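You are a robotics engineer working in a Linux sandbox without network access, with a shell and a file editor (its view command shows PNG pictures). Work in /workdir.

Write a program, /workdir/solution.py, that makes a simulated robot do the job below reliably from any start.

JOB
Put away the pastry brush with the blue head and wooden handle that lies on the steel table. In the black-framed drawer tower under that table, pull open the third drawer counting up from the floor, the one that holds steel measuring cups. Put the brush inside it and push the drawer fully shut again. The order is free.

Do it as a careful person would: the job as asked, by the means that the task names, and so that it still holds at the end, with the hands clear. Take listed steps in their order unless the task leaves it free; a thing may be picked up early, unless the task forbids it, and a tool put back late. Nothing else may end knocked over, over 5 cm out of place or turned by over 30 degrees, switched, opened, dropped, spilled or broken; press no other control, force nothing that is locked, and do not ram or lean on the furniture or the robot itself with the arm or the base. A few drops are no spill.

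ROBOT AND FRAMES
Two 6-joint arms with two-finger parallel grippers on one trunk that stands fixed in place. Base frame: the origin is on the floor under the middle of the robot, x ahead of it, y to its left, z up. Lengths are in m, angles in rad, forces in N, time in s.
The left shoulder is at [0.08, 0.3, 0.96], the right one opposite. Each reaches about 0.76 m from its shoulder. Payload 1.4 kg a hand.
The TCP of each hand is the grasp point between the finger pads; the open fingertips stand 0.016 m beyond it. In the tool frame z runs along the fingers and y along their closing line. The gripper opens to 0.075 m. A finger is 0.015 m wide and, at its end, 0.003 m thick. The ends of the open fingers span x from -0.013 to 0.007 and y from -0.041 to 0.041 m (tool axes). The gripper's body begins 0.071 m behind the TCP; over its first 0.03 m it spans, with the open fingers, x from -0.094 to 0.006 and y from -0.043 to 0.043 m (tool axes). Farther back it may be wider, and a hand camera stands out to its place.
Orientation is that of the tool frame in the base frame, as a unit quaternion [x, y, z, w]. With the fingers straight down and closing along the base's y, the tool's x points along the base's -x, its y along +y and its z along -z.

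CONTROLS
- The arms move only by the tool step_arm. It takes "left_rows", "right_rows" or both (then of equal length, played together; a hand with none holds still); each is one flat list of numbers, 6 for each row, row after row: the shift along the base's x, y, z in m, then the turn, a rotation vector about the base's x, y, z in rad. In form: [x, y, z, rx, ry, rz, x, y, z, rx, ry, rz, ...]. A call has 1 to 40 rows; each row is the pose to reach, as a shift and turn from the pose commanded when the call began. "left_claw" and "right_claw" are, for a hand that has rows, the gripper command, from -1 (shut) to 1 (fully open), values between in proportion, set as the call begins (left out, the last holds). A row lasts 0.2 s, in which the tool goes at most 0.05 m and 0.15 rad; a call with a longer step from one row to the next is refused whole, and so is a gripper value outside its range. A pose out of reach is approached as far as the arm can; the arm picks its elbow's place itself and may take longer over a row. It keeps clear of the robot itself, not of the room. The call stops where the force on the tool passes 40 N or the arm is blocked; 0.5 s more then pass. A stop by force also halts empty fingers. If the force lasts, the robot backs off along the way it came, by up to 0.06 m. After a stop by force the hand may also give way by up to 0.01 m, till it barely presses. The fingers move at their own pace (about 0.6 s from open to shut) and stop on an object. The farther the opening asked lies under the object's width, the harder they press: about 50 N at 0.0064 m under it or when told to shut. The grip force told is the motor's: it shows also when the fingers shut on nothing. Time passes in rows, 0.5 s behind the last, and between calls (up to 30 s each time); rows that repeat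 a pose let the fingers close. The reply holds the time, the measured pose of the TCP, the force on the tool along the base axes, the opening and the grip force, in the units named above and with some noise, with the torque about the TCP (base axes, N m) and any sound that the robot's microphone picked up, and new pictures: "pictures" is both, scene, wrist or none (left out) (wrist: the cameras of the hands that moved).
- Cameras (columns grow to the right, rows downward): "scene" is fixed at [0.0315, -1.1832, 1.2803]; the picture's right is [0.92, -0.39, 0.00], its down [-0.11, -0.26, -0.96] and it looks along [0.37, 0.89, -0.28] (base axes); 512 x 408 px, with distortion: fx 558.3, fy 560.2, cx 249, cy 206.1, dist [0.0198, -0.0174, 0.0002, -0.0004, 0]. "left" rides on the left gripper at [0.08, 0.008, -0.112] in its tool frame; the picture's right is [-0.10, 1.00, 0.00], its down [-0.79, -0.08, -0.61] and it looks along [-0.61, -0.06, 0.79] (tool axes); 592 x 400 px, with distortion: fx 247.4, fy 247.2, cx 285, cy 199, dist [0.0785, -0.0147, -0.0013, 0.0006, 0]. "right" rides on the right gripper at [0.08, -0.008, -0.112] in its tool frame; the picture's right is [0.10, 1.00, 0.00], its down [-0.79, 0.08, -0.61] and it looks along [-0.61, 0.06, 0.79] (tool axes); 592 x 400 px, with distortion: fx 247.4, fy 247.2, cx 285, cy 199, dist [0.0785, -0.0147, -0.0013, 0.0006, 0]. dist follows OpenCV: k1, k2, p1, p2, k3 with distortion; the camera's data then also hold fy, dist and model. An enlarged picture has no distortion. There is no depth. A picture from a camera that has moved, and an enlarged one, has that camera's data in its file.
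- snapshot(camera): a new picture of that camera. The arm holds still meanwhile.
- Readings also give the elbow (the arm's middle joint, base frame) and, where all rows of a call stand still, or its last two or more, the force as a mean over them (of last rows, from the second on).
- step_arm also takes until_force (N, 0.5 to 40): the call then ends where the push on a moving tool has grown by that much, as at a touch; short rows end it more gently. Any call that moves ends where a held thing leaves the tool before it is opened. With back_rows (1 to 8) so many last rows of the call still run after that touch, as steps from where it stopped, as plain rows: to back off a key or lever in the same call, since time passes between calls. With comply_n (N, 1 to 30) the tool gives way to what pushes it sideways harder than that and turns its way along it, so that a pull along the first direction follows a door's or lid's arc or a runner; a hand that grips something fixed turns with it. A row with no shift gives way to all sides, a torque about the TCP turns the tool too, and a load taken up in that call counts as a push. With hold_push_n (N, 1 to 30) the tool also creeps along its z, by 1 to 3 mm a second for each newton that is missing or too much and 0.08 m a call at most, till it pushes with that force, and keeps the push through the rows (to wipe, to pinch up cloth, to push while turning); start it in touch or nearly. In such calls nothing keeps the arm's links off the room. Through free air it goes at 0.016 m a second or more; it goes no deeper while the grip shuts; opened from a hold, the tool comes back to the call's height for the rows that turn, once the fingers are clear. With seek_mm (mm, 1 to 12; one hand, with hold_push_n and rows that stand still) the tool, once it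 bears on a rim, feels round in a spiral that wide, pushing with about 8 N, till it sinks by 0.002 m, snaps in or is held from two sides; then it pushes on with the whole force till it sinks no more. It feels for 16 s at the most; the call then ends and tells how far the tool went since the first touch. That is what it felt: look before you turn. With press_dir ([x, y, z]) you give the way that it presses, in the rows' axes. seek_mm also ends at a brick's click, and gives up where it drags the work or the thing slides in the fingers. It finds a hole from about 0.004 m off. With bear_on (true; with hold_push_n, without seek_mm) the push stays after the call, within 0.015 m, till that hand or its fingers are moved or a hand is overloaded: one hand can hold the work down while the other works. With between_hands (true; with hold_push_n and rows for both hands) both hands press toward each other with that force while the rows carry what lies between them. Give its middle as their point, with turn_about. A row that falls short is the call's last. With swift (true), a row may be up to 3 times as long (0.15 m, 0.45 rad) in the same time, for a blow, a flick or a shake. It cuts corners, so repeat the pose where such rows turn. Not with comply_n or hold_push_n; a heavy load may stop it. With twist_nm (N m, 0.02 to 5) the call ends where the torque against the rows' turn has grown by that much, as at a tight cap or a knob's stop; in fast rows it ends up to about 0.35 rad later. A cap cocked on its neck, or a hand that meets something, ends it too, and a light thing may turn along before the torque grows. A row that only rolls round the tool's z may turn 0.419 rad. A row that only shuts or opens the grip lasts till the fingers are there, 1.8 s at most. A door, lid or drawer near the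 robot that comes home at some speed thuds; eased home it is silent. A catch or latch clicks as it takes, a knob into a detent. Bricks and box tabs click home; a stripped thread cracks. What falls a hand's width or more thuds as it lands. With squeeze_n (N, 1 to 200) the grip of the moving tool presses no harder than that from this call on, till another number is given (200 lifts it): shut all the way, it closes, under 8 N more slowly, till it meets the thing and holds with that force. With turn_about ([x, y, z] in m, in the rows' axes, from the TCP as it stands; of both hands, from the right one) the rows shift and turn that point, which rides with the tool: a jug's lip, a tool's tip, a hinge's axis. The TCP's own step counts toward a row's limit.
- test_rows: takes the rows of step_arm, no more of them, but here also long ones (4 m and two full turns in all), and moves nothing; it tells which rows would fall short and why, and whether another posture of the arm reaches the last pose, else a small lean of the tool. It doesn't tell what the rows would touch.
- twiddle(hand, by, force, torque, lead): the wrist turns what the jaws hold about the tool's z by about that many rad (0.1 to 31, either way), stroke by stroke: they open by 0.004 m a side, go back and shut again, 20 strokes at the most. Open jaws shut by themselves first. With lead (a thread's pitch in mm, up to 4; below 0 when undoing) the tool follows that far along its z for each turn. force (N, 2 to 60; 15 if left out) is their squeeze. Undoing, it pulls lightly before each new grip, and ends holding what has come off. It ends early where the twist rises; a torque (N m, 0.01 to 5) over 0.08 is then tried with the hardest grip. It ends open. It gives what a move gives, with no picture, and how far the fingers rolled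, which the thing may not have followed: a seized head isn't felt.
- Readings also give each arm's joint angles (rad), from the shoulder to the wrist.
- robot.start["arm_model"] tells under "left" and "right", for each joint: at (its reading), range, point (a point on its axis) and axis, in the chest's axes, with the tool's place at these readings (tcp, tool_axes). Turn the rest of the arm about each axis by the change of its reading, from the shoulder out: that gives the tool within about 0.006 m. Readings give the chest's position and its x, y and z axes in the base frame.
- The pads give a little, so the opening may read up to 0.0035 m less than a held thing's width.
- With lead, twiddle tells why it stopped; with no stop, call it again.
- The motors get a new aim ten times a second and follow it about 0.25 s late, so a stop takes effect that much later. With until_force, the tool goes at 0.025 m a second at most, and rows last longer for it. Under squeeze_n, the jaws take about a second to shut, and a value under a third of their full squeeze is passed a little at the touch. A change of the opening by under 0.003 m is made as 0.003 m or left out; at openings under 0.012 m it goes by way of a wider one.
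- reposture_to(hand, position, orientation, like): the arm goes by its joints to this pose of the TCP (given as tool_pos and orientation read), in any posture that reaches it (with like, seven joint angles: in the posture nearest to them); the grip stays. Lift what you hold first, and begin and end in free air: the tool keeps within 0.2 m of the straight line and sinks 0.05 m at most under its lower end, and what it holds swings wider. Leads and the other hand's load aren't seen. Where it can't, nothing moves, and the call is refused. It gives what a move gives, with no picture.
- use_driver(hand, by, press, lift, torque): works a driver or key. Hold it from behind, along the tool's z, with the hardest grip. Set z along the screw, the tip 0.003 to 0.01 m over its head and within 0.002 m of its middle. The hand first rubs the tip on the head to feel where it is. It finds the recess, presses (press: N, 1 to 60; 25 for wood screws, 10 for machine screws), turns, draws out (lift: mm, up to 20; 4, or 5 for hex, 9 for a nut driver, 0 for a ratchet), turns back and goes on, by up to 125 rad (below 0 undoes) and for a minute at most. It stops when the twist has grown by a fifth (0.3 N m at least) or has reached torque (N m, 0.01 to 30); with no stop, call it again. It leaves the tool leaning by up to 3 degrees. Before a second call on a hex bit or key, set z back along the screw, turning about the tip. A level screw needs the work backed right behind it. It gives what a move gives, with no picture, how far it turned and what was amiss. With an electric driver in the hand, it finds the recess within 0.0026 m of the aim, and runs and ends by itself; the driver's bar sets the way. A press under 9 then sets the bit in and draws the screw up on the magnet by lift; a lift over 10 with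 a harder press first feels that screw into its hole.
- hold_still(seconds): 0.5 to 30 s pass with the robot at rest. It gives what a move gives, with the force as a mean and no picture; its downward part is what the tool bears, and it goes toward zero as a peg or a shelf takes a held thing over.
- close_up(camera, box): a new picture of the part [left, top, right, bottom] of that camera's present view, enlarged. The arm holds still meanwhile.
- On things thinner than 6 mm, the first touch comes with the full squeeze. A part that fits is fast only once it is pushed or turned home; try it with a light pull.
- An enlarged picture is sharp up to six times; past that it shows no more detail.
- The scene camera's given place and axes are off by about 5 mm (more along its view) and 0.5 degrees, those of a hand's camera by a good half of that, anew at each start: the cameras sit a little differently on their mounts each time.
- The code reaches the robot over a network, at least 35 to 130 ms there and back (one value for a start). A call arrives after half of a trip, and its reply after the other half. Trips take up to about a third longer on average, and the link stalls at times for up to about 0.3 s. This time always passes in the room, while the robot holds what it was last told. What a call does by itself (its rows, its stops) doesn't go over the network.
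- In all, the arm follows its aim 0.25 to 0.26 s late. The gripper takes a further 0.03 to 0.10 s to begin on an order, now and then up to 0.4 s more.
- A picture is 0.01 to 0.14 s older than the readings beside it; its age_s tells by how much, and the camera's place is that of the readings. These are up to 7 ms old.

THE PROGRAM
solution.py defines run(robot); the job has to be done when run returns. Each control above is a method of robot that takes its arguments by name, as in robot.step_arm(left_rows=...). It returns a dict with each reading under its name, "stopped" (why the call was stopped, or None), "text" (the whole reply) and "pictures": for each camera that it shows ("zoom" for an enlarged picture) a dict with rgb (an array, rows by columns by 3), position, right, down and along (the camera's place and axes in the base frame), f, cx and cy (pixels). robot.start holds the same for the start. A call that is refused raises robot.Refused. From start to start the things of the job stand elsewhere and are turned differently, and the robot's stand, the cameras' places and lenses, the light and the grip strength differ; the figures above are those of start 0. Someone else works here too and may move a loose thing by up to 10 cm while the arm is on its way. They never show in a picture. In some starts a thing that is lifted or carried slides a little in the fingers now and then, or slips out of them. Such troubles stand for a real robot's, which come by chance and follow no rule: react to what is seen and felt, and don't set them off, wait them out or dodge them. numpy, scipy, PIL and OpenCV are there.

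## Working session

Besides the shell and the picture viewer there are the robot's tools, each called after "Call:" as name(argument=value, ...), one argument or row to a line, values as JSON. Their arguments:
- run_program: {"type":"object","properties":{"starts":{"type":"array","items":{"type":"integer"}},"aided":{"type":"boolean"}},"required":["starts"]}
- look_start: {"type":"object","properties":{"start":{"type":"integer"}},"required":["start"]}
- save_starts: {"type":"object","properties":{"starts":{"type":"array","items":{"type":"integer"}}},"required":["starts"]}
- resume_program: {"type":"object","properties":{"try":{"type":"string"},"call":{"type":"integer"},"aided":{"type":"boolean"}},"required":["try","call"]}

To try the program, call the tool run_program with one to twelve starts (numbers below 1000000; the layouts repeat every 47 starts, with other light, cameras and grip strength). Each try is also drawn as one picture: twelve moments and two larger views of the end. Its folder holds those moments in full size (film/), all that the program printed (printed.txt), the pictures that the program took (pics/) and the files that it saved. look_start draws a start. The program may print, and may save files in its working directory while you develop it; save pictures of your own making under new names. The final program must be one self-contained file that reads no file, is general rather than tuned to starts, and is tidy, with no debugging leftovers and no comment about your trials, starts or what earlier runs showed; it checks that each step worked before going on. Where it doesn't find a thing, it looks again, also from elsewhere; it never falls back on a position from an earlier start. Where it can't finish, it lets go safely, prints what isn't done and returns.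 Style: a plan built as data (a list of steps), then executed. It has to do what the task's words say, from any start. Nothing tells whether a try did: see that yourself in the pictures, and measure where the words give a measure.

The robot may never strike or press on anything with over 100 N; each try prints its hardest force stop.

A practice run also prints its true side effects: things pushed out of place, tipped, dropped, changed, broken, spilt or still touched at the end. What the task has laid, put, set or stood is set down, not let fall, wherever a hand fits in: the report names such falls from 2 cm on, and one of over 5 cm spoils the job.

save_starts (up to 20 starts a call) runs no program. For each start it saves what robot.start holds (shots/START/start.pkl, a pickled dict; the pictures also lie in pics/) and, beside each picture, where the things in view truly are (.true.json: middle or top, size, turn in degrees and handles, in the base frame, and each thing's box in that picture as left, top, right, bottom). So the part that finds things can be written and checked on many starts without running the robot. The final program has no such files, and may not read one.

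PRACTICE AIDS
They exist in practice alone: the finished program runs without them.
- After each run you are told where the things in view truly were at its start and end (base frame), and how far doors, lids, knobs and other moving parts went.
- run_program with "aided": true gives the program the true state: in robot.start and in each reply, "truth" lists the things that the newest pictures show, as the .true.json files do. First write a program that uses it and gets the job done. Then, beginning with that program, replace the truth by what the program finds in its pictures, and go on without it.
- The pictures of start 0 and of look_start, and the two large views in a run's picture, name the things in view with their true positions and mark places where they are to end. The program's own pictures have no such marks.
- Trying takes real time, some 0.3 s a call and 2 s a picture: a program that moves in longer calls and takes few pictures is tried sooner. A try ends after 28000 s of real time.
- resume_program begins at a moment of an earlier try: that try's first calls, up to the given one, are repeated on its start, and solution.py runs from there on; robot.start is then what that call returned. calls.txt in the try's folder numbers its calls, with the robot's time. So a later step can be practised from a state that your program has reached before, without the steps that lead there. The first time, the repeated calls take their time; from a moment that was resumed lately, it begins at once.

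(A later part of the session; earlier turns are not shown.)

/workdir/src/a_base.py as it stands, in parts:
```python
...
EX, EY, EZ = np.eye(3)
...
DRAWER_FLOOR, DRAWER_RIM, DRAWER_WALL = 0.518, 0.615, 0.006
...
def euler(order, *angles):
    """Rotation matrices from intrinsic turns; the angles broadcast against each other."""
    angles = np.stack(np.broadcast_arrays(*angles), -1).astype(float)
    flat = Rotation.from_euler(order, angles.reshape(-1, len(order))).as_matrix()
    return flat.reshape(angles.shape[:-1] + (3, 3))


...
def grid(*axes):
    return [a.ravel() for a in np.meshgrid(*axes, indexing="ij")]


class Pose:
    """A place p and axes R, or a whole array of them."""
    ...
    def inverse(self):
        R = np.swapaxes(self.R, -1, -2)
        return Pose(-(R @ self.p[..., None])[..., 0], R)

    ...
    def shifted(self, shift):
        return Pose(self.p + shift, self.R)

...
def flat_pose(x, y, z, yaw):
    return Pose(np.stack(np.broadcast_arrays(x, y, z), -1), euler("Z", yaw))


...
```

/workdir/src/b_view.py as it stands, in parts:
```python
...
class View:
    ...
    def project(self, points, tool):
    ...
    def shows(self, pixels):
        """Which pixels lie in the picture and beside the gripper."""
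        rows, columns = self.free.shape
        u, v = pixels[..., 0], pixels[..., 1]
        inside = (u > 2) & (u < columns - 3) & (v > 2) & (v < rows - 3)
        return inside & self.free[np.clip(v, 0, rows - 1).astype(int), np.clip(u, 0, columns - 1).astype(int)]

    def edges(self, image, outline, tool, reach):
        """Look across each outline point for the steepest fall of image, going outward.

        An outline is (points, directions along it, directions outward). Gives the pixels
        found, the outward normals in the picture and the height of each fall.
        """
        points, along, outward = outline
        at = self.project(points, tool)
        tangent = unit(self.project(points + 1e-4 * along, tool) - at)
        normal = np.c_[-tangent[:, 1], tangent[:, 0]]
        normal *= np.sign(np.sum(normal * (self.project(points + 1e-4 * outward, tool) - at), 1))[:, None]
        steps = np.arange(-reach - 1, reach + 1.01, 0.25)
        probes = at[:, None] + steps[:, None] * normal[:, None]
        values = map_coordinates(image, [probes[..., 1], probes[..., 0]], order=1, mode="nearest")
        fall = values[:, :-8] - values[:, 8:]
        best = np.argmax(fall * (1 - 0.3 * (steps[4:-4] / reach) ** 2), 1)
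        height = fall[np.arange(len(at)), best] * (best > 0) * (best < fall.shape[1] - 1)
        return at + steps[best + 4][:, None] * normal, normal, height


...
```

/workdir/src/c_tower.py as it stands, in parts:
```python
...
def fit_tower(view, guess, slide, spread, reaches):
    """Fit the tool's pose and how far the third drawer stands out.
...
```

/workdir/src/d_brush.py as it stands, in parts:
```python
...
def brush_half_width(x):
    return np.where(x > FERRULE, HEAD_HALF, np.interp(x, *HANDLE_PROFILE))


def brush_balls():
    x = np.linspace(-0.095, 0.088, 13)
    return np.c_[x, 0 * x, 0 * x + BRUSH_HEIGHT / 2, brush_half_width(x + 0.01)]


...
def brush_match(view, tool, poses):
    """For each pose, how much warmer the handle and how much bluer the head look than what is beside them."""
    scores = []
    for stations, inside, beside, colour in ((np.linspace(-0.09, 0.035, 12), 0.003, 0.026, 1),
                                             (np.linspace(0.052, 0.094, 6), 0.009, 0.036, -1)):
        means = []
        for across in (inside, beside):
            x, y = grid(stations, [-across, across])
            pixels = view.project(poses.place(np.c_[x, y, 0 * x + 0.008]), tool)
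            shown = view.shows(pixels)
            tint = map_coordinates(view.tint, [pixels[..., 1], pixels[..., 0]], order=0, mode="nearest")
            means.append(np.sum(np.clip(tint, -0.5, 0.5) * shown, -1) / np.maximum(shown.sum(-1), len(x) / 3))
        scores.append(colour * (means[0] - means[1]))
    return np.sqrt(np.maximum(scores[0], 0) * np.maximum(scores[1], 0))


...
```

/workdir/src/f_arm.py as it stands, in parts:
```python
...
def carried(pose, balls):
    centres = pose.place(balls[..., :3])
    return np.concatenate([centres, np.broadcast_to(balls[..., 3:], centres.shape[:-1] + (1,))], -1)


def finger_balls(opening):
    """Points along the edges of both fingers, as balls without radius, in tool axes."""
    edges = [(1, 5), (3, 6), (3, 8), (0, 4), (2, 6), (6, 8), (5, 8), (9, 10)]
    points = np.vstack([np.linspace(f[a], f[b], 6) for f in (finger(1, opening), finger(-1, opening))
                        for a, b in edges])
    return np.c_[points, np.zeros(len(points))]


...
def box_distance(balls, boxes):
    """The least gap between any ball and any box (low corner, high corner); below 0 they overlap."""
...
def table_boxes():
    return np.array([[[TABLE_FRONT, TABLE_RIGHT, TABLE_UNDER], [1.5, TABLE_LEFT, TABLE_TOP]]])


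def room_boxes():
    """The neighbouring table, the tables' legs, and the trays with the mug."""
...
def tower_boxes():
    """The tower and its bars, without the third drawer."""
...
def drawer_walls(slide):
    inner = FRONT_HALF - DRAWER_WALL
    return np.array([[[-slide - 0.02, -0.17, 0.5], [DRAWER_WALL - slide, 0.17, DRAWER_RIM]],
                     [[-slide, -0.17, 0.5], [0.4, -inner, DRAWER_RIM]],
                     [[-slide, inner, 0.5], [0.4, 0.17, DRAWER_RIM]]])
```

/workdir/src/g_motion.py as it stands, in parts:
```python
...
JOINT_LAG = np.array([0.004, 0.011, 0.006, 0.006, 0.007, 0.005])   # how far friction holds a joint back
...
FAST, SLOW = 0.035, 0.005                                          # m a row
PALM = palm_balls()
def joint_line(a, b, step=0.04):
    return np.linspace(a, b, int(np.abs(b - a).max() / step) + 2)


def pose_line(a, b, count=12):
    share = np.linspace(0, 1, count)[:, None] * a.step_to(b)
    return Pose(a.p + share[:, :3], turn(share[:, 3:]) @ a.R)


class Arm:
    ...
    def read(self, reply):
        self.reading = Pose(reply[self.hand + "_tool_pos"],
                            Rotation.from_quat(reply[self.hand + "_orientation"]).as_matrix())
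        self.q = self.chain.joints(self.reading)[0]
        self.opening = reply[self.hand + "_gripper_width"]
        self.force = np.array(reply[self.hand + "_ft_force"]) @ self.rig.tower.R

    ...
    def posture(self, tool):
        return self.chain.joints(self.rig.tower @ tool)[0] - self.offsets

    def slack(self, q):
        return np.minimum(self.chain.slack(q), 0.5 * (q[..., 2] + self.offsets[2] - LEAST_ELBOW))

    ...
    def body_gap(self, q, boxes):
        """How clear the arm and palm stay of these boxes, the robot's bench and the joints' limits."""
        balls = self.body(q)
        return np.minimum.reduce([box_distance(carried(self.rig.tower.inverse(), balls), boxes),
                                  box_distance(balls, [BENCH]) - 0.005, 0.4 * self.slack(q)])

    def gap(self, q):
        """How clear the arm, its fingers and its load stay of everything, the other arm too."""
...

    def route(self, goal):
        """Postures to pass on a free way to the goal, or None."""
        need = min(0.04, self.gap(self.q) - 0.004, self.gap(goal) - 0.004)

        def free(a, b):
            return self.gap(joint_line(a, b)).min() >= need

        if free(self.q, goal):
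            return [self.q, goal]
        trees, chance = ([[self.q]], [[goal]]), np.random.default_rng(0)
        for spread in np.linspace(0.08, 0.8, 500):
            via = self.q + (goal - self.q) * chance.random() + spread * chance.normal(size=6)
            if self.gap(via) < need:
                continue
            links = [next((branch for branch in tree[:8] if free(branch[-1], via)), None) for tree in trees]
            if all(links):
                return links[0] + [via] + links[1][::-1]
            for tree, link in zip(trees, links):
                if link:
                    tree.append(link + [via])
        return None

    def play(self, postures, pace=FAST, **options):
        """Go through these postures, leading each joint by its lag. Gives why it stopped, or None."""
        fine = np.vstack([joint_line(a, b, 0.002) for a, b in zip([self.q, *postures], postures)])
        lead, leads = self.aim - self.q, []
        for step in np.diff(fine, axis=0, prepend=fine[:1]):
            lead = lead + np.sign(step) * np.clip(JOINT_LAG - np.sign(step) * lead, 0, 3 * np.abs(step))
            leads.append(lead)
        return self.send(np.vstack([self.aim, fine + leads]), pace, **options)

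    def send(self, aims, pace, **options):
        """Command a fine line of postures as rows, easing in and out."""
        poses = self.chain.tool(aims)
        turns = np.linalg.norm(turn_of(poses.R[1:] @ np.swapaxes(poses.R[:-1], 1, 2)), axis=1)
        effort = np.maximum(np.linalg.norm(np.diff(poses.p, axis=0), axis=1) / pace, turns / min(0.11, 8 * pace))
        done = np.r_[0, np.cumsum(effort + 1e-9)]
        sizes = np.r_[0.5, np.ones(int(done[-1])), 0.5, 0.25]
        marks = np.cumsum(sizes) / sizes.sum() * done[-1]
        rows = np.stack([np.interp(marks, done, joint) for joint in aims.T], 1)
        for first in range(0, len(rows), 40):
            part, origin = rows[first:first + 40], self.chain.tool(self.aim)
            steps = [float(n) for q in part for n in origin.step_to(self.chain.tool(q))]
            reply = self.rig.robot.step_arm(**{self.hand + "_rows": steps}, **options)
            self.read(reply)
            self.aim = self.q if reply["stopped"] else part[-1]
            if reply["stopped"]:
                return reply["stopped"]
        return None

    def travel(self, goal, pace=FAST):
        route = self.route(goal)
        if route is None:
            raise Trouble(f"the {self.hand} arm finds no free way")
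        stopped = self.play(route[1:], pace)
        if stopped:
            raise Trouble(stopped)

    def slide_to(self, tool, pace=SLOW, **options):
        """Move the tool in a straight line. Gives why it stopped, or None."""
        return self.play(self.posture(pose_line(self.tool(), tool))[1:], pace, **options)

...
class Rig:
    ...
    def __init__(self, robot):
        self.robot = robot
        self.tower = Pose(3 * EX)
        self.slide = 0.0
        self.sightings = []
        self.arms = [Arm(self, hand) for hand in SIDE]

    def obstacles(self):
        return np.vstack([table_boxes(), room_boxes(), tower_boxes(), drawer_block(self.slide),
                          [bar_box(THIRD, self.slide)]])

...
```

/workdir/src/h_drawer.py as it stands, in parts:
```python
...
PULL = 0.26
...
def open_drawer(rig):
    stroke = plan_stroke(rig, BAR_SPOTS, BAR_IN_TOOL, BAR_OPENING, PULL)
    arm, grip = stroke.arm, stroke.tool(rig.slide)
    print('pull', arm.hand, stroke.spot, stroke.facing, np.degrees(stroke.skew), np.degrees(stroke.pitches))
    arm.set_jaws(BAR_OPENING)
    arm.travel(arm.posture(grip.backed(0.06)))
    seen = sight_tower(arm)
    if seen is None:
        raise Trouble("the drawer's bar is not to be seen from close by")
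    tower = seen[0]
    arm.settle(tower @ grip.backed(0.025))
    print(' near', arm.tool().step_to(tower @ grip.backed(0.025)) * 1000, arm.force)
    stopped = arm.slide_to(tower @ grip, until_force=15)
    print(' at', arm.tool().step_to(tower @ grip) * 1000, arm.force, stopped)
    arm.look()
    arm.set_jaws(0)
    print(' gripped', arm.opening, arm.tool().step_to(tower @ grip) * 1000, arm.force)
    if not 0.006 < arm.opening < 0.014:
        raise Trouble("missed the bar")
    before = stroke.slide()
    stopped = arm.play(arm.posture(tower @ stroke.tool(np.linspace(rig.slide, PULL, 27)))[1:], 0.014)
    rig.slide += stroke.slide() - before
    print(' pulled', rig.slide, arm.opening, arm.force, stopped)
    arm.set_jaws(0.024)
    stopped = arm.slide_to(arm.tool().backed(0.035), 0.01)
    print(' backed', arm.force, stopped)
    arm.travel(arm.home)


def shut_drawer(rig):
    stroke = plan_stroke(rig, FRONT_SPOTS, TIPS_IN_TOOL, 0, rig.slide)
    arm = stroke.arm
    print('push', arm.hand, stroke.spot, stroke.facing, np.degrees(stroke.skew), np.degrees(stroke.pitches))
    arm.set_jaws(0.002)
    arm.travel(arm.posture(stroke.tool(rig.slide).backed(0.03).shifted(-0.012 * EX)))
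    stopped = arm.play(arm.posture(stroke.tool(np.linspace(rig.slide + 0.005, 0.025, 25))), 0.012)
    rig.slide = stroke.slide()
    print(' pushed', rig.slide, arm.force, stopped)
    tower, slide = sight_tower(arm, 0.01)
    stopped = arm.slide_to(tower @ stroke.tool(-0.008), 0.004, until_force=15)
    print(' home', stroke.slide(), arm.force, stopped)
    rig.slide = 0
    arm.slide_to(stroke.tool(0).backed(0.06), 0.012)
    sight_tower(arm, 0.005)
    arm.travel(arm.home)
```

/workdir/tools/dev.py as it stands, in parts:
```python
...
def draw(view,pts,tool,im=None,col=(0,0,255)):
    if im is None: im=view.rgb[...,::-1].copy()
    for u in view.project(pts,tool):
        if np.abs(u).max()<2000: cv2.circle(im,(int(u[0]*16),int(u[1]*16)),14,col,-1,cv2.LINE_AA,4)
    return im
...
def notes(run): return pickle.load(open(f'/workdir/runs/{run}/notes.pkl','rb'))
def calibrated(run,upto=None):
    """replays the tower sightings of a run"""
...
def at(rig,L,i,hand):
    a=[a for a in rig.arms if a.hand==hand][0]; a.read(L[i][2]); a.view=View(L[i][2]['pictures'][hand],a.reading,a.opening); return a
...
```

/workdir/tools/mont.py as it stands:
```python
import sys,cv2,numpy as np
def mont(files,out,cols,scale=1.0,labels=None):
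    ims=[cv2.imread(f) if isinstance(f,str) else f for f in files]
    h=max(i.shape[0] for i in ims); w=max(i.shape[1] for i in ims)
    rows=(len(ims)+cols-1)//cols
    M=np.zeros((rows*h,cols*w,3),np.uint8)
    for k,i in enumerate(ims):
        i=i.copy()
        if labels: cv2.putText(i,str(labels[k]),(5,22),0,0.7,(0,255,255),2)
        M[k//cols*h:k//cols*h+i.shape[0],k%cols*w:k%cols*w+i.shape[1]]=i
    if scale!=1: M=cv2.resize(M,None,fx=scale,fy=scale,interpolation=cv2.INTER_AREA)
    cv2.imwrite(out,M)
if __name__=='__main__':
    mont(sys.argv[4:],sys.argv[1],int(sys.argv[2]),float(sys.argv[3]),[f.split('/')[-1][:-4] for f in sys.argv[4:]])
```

View /workdir/view/a.png

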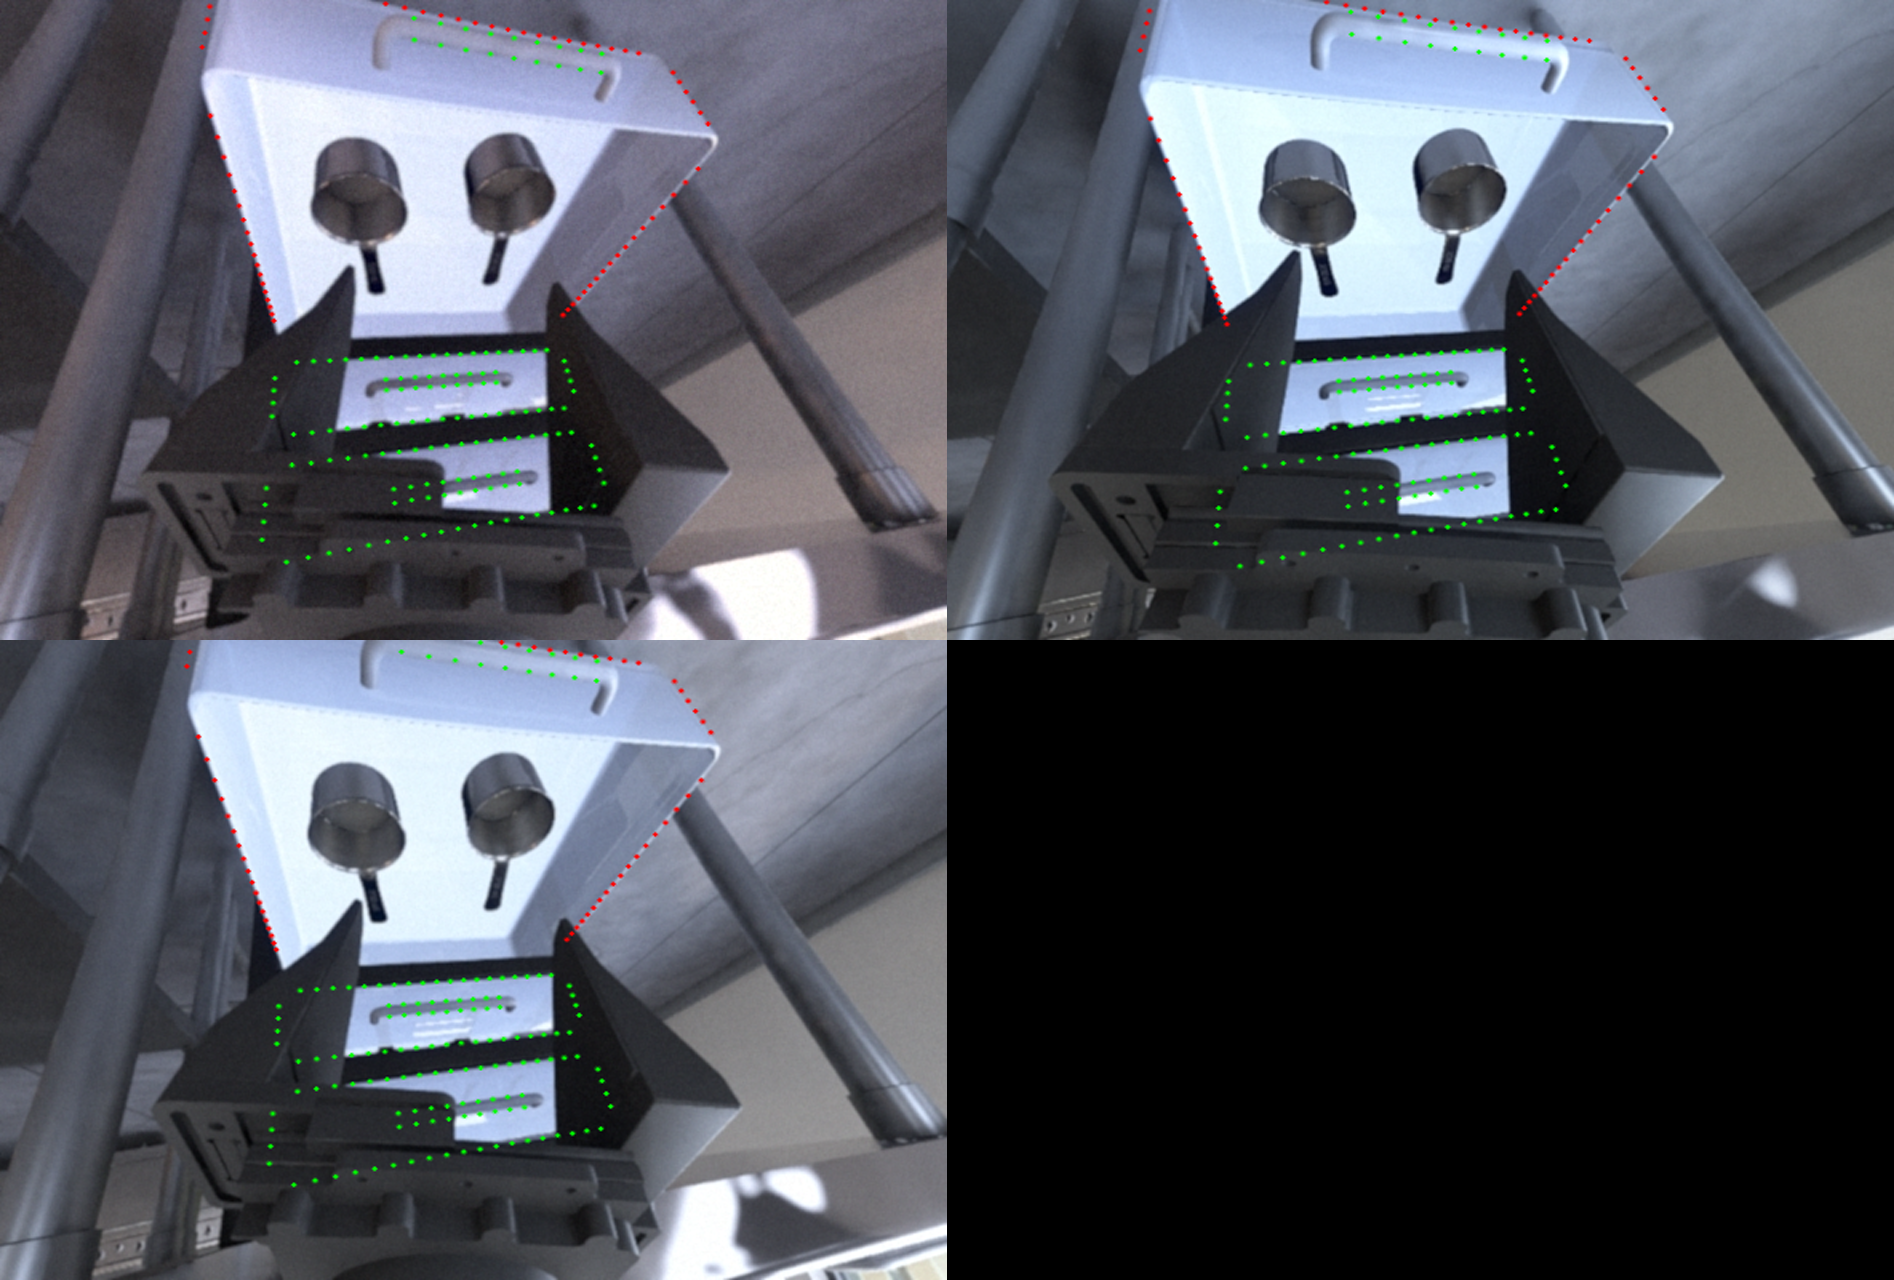

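```bash
cd /workdir; cat > src/e_cups.py <<'E'

# ---------------------------------------------------------------- the measuring cups

CUP_RADIUS, CUP_TOP = 0.039, 0.57
CUP_HANDLE, CUP_HANDLE_HALF = np.linspace(0.05, 0.095, 4), 0.008


def find_cups(view, tool, slide):
    """The cups that stand dark on the open drawer's floor, and their handles, as circles (x, y, radius)."""
    def brightness(places, height):
        pixels = view.project(np.stack([places.real, places.imag, 0 * places.real + height], -1), tool)
        return np.where(view.shows(pixels), view.sample(view.grey, pixels), np.nan)

    def around(middles, radius):
        ring = middles[:, None] + radius * np.exp(1j * np.linspace(0, 2 * np.pi, 16, endpoint=False))
        return np.fmax(brightness(ring, DRAWER_FLOOR), brightness(ring, CUP_TOP))

    x, y = grid(np.arange(0.044, slide, 0.002) - slide, np.arange(-0.108, 0.109, 0.002))
    middles = x + 1j * y
    contrast = np.ma.masked_invalid(around(middles, CUP_RADIUS + 0.005) - around(middles, CUP_RADIUS - 0.005))
    scores = (contrast.sum(1) / 16).filled(0) / np.percentile(view.grey, 97)
    ways = np.exp(1j * np.radians(np.arange(0, 360, 3)))[:, None]
    circles = []
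    while scores.max() > 0.22:
        cup = middles[np.argmax(scores)]
        scores[np.abs(middles - cup) < 1.9 * CUP_RADIUS] = 0
        left, on, right = (brightness(cup + ways * (CUP_HANDLE + 2j * k * CUP_HANDLE_HALF), CUP_TOP) for k in (1, 0, -1))
        handle = cup + ways[np.argmax(np.nansum(np.fmin(left, right) - on, 1))] * CUP_HANDLE
        circles += [(cup.real, cup.imag, CUP_RADIUS)] + [(p.real, p.imag, CUP_HANDLE_HALF) for p in handle]
    return np.array(circles).reshape(-1, 3)


def cup_distance(balls, circles):
    """The least gap between any ball and the cups."""
    beside = np.linalg.norm(balls[..., None, :2] - circles[:, :2], axis=-1) - circles[:, 2]
    beside, above = beside.min(-1), balls[..., 2] - CUP_TOP
    distance = np.hypot(np.maximum(beside, 0), np.maximum(above, 0)) + np.minimum(np.maximum(beside, above), 0)
    return (distance - balls[..., 3]).min(-1)
E
python - <<'E'
s=open('/workdir/src/b_view.py').read()
s=s.replace('''    def edges(self''','''    @staticmethod
    def sample(image, pixels):
        return map_coordinates(image, [pixels[..., 1], pixels[..., 0]], order=1, mode="nearest")

    def edges(self''')
s=s.replace('''        probes = at[:, None] + steps[:, None] * normal[:, None]
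        values = map_coordinates(image, [probes[..., 1], probes[..., 0]], order=1, mode="nearest")
''','''        values = self.sample(image, at[:, None] + steps[:, None] * normal[:, None])
''')
open('/workdir/src/b_view.py','w').write(s)
s=open('/workdir/src/d_brush.py').read()
s=s.replace('''map_coordinates(view.tint, [pixels[..., 1], pixels[..., 0]], order=0, mode="nearest")''','view.sample(view.tint, pixels)')
open('/workdir/src/d_brush.py','w').write(s)
E
cd tools; cat > t_dv.py <<'E'
from dev import *
ims=[]
for r in ('010_start50','010_start51','010_start56'):
    rig,L=calibrated(r)
    for n in notes(r):
        if n['tag']=='drawer':
            a=at(rig,L,n['i'],n['hand']); t=Pose(*n['tool'])
            tool,sl,c,sh=fit_tower(a.view,t,n['slide'],[0.01]*3+[0.04]*3+[0.01],(14,10,8,6,4,3,2))
            t0=time.time(); C=find_cups(a.view,tool,sl); print(time.time()-t0); print(C+[sl,0,0])
            an=np.linspace(0,6.28,24); P=np.vstack([np.c_[c[0]+c[2]*np.cos(an),c[1]+c[2]*np.sin(an),0*an+z] for c in C for z in ([0.518,0.57] if c[2]>0.02 else [0.57])])
            im=draw(a.view,P,tool)
            ims.append(cv2.resize(im[:250,100:480],None,fx=2.4,fy=2.4,interpolation=cv2.INTER_CUBIC))
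mont(ims,'/workdir/view/a.png',2,1,['']*len(ims))
E
python t_dv.py
```

```text
0.15136361122131348
[[ 0.11   0.056  0.039]
 [ 0.16   0.061  0.008]
 [ 0.175  0.063  0.008]
 [ 0.19   0.064  0.008]
 [ 0.204  0.066  0.008]
 [ 0.132 -0.076  0.039]
 [ 0.181 -0.066  0.008]
 [ 0.196 -0.062  0.008]
 [ 0.21  -0.059  0.008]
 [ 0.225 -0.056  0.008]]
0.16248369216918945
[[ 0.132 -0.076  0.039]
 [ 0.181 -0.068  0.008]
 [ 0.196 -0.066  0.008]
 [ 0.211 -0.063  0.008]
 [ 0.226 -0.061  0.008]
 [ 0.108  0.056  0.039]
 [ 0.157  0.064  0.008]
 [ 0.172  0.066  0.008]
 [ 0.187  0.069  0.008]
 [ 0.202  0.071  0.008]
 [ 0.206 -0.084  0.039]
 [ 0.243 -0.051  0.008]
 [ 0.254 -0.041  0.008]
 [ 0.265 -0.03   0.008]
 [ 0.277 -0.02   0.008]]
0.15517234802246094
[[ 0.13  -0.076  0.039]
 [ 0.179 -0.068  0.008]
 [ 0.194 -0.066  0.008]
 [ 0.209 -0.063  0.008]
 [ 0.224 -0.061  0.008]
 [ 0.108  0.056  0.039]
 [ 0.158  0.061  0.008]
 [ 0.173  0.063  0.008]
 [ 0.188  0.064  0.008]
 [ 0.202  0.066  0.008]
 [ 0.226 -0.09   0.039]
 [ 0.18  -0.07   0.008]
 [ 0.167 -0.064  0.008]
 [ 0.153 -0.057  0.008]
 [ 0.139 -0.051  0.008]]
```

View /workdir/view/a.png

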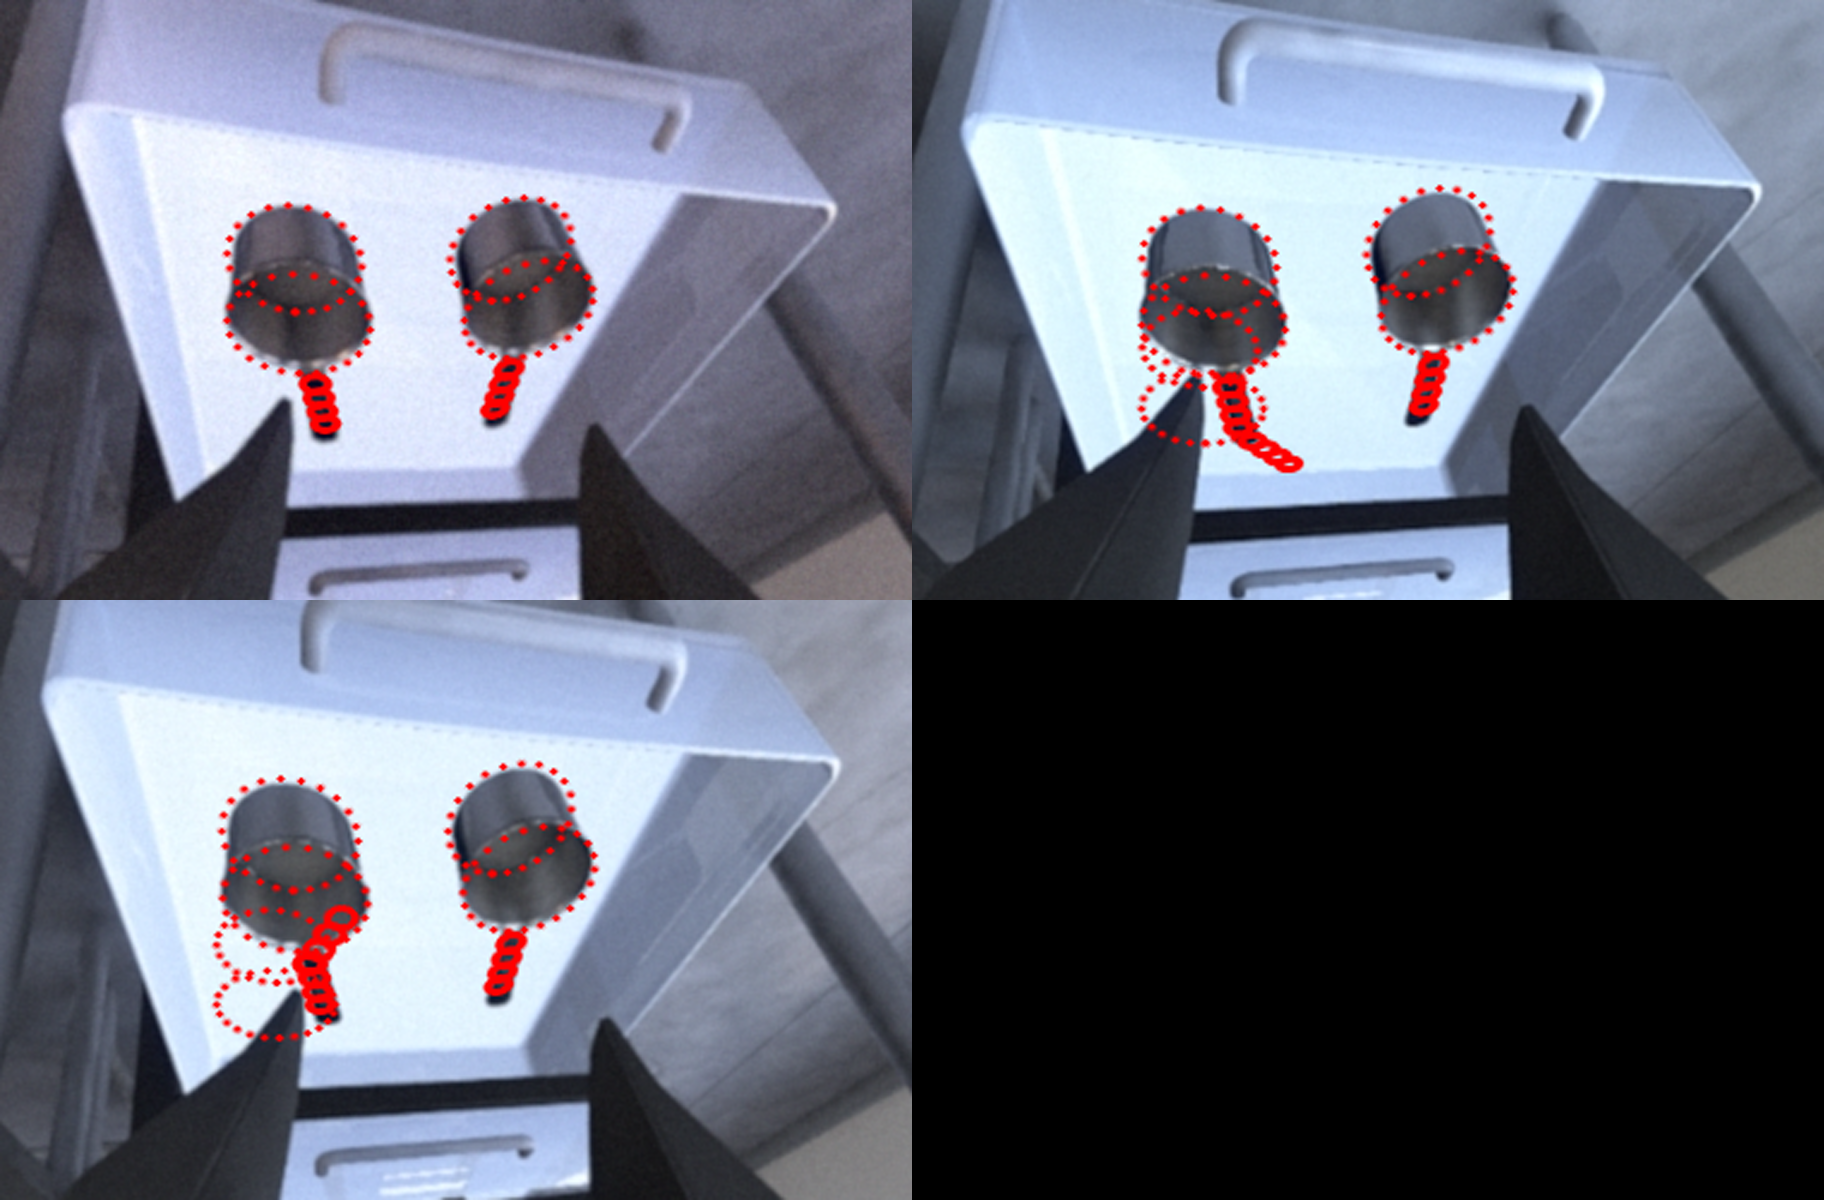

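```bash
cd /workdir; python - <<'E'
s=open('src/e_cups.py').read()
s=s.replace("return np.fmax(brightness(ring, DRAWER_FLOOR), brightness(ring, CUP_TOP))","return np.maximum(brightness(ring, DRAWER_FLOOR), brightness(ring, CUP_TOP))")
s=s.replace('''    contrast = np.ma.masked_invalid(around(middles, CUP_RADIUS + 0.005) - around(middles, CUP_RADIUS - 0.005))
    scores = (contrast.sum(1) / 16).filled(0) / np.percentile(view.grey, 97)
''','''    white = np.percentile(view.grey, 97)
    inside = around(middles, CUP_RADIUS - 0.006)
    scores = np.nansum(around(middles, CUP_RADIUS + 0.004) - inside, 1) / (16 * white)
    scores[np.sum(inside < 0.65 * white, 1) < 12] = 0
''')
open('src/e_cups.py','w').write(s)

s=open('src/g_motion.py').read()
old=s[s.index('    def route(self, goal)'):s.index('    def send(self')]
new='''    def route(self, goal):
        """Postures to pass on a free way to the goal, or None. Only near its ends may it be narrow."""
        ends = np.array([self.q, goal])
        end_places, end_gaps = self.tool(ends).p, self.gap(ends)

        def clear(q):
            away = np.linalg.norm(self.tool(q).p[:, None] - end_places, axis=-1)
            return np.all(self.gap(q) >= np.minimum((end_gaps - 0.006 + 0.08 * away).min(1), 0.035))

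        def free(a, b):
            line = joint_line(a, b)
            return clear(line[::-5]) and clear(line)

        if free(self.q, goal):
            return [goal]
        trees, chance, routes = ([[self.q]], [[goal]]), np.random.default_rng(0), []
        for spread in np.linspace(0.08, 0.9, 900):
            via = self.q + (goal - self.q) * chance.random() + spread * chance.normal(size=6)
            if not clear(via[None]):
                continue
            nearest = [sorted(tree, key=lambda branch: np.abs(branch[-1] - via).sum() + len(branch))[:3] for tree in trees]
            links = [next((branch for branch in tree if free(branch[-1], via)), None) for tree in nearest]
            if all(links):
                routes.append(links[0] + [via] + links[1][::-1])
            if len(routes) > 3:
                break
            for tree, link in zip(trees, links):
                if link:
                    tree.append(link + [via])
        return min(routes, key=lambda route: np.abs(np.diff(route, axis=0)).sum())[1:] if routes else None

    def play(self, postures, pace=FAST, **options):
        """Go from the first of these postures through the others, leading each joint by its lag.

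        Gives why it stopped, or None.
        """
        fine = np.vstack([joint_line(a, b, 0.002) for a, b in zip(postures, postures[1:])])
        lead, leads = self.aim - fine[0], []
        for step in np.diff(fine, axis=0, prepend=fine[:1]):
            lead = lead + np.sign(step) * np.clip(JOINT_LAG - np.sign(step) * lead, 0, 3 * np.abs(step))
            leads.append(lead)
        return self.send(np.vstack([self.aim, fine + leads]), pace, **options)

'''
s=s.replace(old,new)
s=s.replace("stopped = self.play(route[1:], pace)","stopped = self.play([self.q, *route], pace)")
s=s.replace("return self.play(self.posture(pose_line(self.tool(), tool))[1:], pace, **options)","return self.play(self.posture(pose_line(self.tool(), tool)), pace, **options)")
s=s.replace('''        self.slide = 0.0
        self.sightings''','''        self.slide = 0.0
        self.cups = self.brush = self.placings = self.holder = self.grip = None
        self.sightings''')
open('src/g_motion.py','w').write(s)

s=open('src/h_drawer.py').read()
s=s.replace("arm.play(arm.posture(tower @ stroke.tool(np.linspace(rig.slide, PULL, 27)))[1:], 0.014)","arm.play([arm.q, *arm.posture(tower @ stroke.tool(np.linspace(rig.slide, PULL, 27)))[1:]], 0.014)")
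s=s.replace("arm.play(arm.posture(stroke.tool(np.linspace(rig.slide + 0.005, 0.025, 25))), 0.012)","arm.play([arm.q, *arm.posture(stroke.tool(np.linspace(rig.slide + 0.005, 0.025, 25)))], 0.012)")
open('src/h_drawer.py','w').write(s)
E
cat > src/i_grips.py <<'E'

# ---------------------------------------------------------------- grips, and where each can lay the brush down

PINCH_POINT = np.array([0.002, 0, 0.011])      # tool axes
RELEASE_GAP = 0.01                             # how much wider than the brush the fingers open in the drawer
DESCENT = np.linspace(0.125, 0, 6)


def tips_at(points, axes, opening):
    """Tool poses with the pads' ends over these points and the lowest fingertip level with them."""
    up = axes[..., 2, :]
    lowest = np.minimum(0.007 * up[..., 0], -0.008 * up[..., 0]) - np.abs(up[..., 1]) * (opening / 2 + 0.003) + 0.016 * up[..., 2]
    reach = axes @ PINCH_POINT
    reach[..., 2] = lowest
    return Pose(points - reach, axes)


class Pinches:
    """Ways to pinch the lying brush near one end, the fingers pointing down and toward the other end.

    skew turns the hand about the upright and tilt about the brush's length; tools are in the brush's frame.
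    """

    def __init__(self, stations, pitches, skews=(0,), tilts=(0,)):
        self.station, self.pitch, self.skew, self.tilt = grid(stations, *map(np.radians, (pitches, skews, tilts)))
        self.width = 2 * brush_half_width(self.station + 0.005)
        spare = np.where(self.tilt == 0, 0.024, 0.016)
        self.opening = self.width / np.cos(self.skew) + 0.015 * np.abs(np.tan(self.skew)) + spare
        axes = euler("ZXY", self.skew + np.pi * (self.station > 0), self.tilt, np.pi / 2 + self.pitch)
        self.tools = tips_at(np.outer(self.station, EX), axes, self.opening)


CARRYING = Pinches([-0.075, -0.06, -0.045, 0.053, 0.066, 0.08], range(50, 76, 5))
SHIFTING = Pinches([-0.09, -0.08, -0.06, -0.03, 0.053, 0.07, 0.083, 0.093], [38, 40, 42, 44, 47, 50, 55, 60, 70],
                   range(-36, 37, 9), [-16, -8, 0, 8, 16])


def reach_gap(arm, tools):
    """How clear the arm and the palm stay at these poses; below 0 where they are out of reach."""
    q = arm.posture(tools)
    gaps = 0.4 * arm.slack(q)
    gaps[gaps > 0] = arm.body_gap(q[gaps > 0], arm.rig.obstacles())
    return gaps


def drawer_gap(rig, balls):
    return np.minimum(cup_distance(balls, rig.cups), box_distance(balls, drawer_walls(rig.slide)))


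def drawer_spots(rig):
    """Poses in which the brush lies on the drawer's floor clear of the walls and the cups, and their gaps."""
    depth, yaw, side = grid(np.arange(0.025, 0.18, 0.009), np.radians(np.arange(0, 360, 4)), np.arange(-0.05, 0.04, 0.02))
    poses = flat_pose(depth[:, None] - rig.slide, side[:, None] + np.arange(0, 0.02, 0.004), DRAWER_FLOOR, yaw[:, None])
    gaps = drawer_gap(rig, carried(poses, brush_balls()))
    kept = np.flatnonzero(gaps.max(1) > 0.004)
    return poses[kept, gaps.argmax(1)[kept]], gaps.max(1)[kept]


def best_placing(arm, spots, grip, width):
    """The least gap on the way down, and the tool's pose, for the best of the spots with this grip."""
    rig, (poses, gaps) = arm.rig, spots
    index, roll = grid(np.arange(len(gaps)), np.radians([-14, -7, 0, 7, 14]))
    tools = poses[index] @ Pose(np.outer(0.02 * np.abs(roll), EZ), euler("X", roll)) @ grip
    gaps = np.minimum(gaps[index] + 0.004, 0.1 * arm.slack(arm.posture(tools)))
    furniture = np.vstack([table_boxes(), room_boxes(), tower_boxes(), drawer_walls(rig.slide)])
    hand = np.vstack([finger_balls(width + RELEASE_GAP), PALM])
    checks = [lambda at: drawer_gap(rig, carried(at, PALM)), lambda at: drawer_gap(rig, carried(at, hand)),
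              lambda at: arm.body_gap(arm.posture(at), furniture) - 0.002]
    for height in DESCENT[::-1]:
        for check in checks:
            open_yet = gaps > 0
            gaps[open_yet] = np.minimum(gaps[open_yet], check(tools[open_yet].shifted(height * EZ)))
    best = np.argmax(gaps - 0.01 * np.abs(roll))
    return gaps[best], tools[best]
E
cd tools; python t_dv.py; cat > t_pl.py <<'E'
from dev import *
rig,L=calibrated('010_start50')
for a in rig.arms: a.offsets=np.zeros(6)
rig.slide=float(sys.argv[1])
rig.cups=np.array([[0.106,0.055,0.039],[0.16,0.061,0.008],[0.19,0.064,0.008],[0.127,-0.076,0.039],[0.181,-0.066,0.008],[0.21,-0.059,0.008]])-[rig.slide,0,0]
t0=time.time(); S=drawer_spots(rig); print(len(S[1]),time.time()-t0)
for tw in [(0.623,0.086,0),(0.673,0.036,0),(0.723,0.086,0),(0.623,0.136,0),(0.623,-0.114,0),(0.784,-0.238,-np.pi/4)]:
    rig.tower=flat_pose(tw[0],tw[1],0,tw[2])
    for a in rig.arms:
        t0=time.time(); R=[best_placing(a,S,CARRYING.tools[k],CARRYING.width[k]) for k in range(len(CARRYING.width))]
        g=np.array([r[0] for r in R]); k=g.argmax(); B=R[k][1]@CARRYING.tools[k].inverse()
        print(tw,a.hand,round(time.time()-t0,1),B.p+[rig.slide,0,0],np.degrees(B.yaw)); print(np.maximum(np.round(g*1000),0).astype(int).reshape(6,-1).tolist())
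E
python t_pl.py 0.26
```

```text
0.15719962120056152
[[ 0.128 -0.076  0.039]
 [ 0.177 -0.066  0.008]
 [ 0.192 -0.062  0.008]
 [ 0.206 -0.059  0.008]
 [ 0.221 -0.056  0.008]
 [ 0.108  0.056  0.039]
 [ 0.158  0.061  0.008]
 [ 0.173  0.063  0.008]
 [ 0.188  0.064  0.008]
 [ 0.202  0.066  0.008]]
0.14625334739685059
[[ 0.128 -0.076  0.039]
 [ 0.177 -0.066  0.008]
 [ 0.192 -0.062  0.008]
 [ 0.206 -0.059  0.008]
 [ 0.221 -0.056  0.008]
 [ 0.108  0.054  0.039]
 [ 0.158  0.059  0.008]
 [ 0.173  0.061  0.008]
 [ 0.188  0.062  0.008]
 [ 0.202  0.064  0.008]]
0.11792898178100586
[[ 0.13  -0.076  0.039]
 [ 0.179 -0.068  0.008]
 [ 0.194 -0.066  0.008]
 [ 0.209 -0.063  0.008]
 [ 0.224 -0.061  0.008]
 [ 0.108  0.054  0.039]
 [ 0.158  0.059  0.008]
 [ 0.173  0.061  0.008]
 [ 0.188  0.062  0.008]
 [ 0.202  0.064  0.008]]
451 0.5983860492706299
(0.623, 0.086, 0) left 4.7 [ 0.142 -0.014  0.52 ] -4.0000000000000195
[[0, 1, 7, 5, 0, 0], [0, 2, 6, 5, 0, 0], [0, 2, 6, 5, 0, 0], [0, 2, 2, 2, 0, 0], [0, 3, 4, 5, 0, 0], [0, 2, 4, 5, 1, 0]]
(0.623, 0.086, 0) right 3.6 [ 0.124 -0.014  0.52 ] -4.0000000000000195
[[0, 1, 7, 8, 5, 0], [0, 2, 6, 8, 5, 0], [0, 2, 6, 6, 0, 0], [0, 2, 2, 2, 3, 0], [0, 3, 4, 5, 1, 0], [0, 2, 4, 5, 4, 0]]
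(0.673, 0.036, 0) left 3.2 [ 0.142 -0.014  0.52 ] -4.0000000000000195
[[0, 1, 7, 6, 0, 0], [0, 2, 6, 5, 0, 0], [0, 2, 6, 5, 0, 0], [0, 2, 2, 2, 0, 0], [0, 3, 4, 5, 0, 0], [0, 2, 4, 5, 1, 0]]
(0.673, 0.036, 0) right 3.4 [ 0.133 -0.014  0.518] 0.0
[[0, 1, 7, 8, 1, 0], [0, 2, 6, 5, 0, 0], [0, 2, 6, 5, 0, 0], [0, 2, 2, 2, 0, 0], [0, 3, 4, 5, 0, 0], [0, 2, 4, 5, 1, 0]]
(0.723, 0.086, 0) left 3.1 [ 0.142 -0.014  0.52 ] -4.0000000000000195
[[0, 1, 7, 4, 0, 0], [0, 2, 6, 5, 0, 0], [0, 2, 6, 3, 0, 0], [0, 2, 2, 2, 0, 0], [0, 3, 4, 2, 0, 0], [0, 2, 4, 2, 0, 0]]
(0.723, 0.086, 0) right 0.7 [ 0.124 -0.014  0.523] 2.2464397424201957e-17
[[0, 3, 3, 0, 0, 0], [0, 2, 6, 3, 0, 0], [0, 2, 0, 0, 0, 0], [0, 2, 0, 0, 0, 0], [0, 3, 0, 0, 0, 0], [0, 2, 4, 3, 0, 0]]
(0.623, 0.136, 0) left 3.4 [ 0.142 -0.014  0.52 ] -4.0000000000000195
[[0, 1, 7, 4, 0, 0], [0, 2, 6, 5, 0, 0], [0, 2, 6, 3, 0, 0], [0, 2, 2, 2, 0, 0], [0, 3, 4, 2, 0, 0], [0, 2, 4, 2, 0, 0]]
(0.623, 0.136, 0) right 1.6 [ 0.124 -0.01   0.523] -4.0000000000000195
[[0, 3, 7, 8, 6, 0], [0, 2, 6, 9, 5, 0], [0, 2, 6, 6, 0, 0], [0, 2, 2, 0, 0, 0], [0, 3, 4, 5, 4, 0], [0, 2, 4, 5, 6, 0]]
(0.623, -0.114, 0) left 0.9 [ 0.142 -0.014  0.523] 12.000000000000004
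[[0, 1, 4, 7, 6, 0], [0, 2, 4, 5, 5, 0], [0, 2, 4, 4, 0, 0], [0, 0, 0, 2, 0, 0], [0, 0, 0, 0, 0, 0], [0, 0, 0, 0, 1, 1]]
(0.623, -0.114, 0) right 3.7 [ 0.142 -0.014  0.52 ] -4.0000000000000195
[[0, 1, 7, 4, 0, 0], [0, 2, 6, 5, 0, 0], [0, 2, 6, 3, 0, 0], [0, 2, 2, 1, 0, 0], [0, 3, 4, 2, 0, 0], [0, 2, 4, 2, 0, 0]]
(0.784, -0.238, -0.7853981633974483) left 0.4 [ 0.034 -0.038  0.518] 84.0
[[0, 0, 0, 0, 0, 0], [0, 0, 0, 0, 0, 0], [0, 0, 0, 0, 0, 0], [0, 0, 0, 0, 0, 0], [0, 0, 0, 0, 0, 0], [0, 0, 0, 0, 0, 0]]
(0.784, -0.238, -0.7853981633974483) right 0.8 [ 0.052 -0.034  0.52 ] 100.0
[[0, 0, 0, 0, 0, 0], [0, 0, 0, 1, 0, 0], [0, 0, 1, 0, 0, 0], [0, 0, 0, 0, 0, 0], [0, 0, 0, 0, 0, 0], [0, 0, 0, 0, 0, 0]]
```

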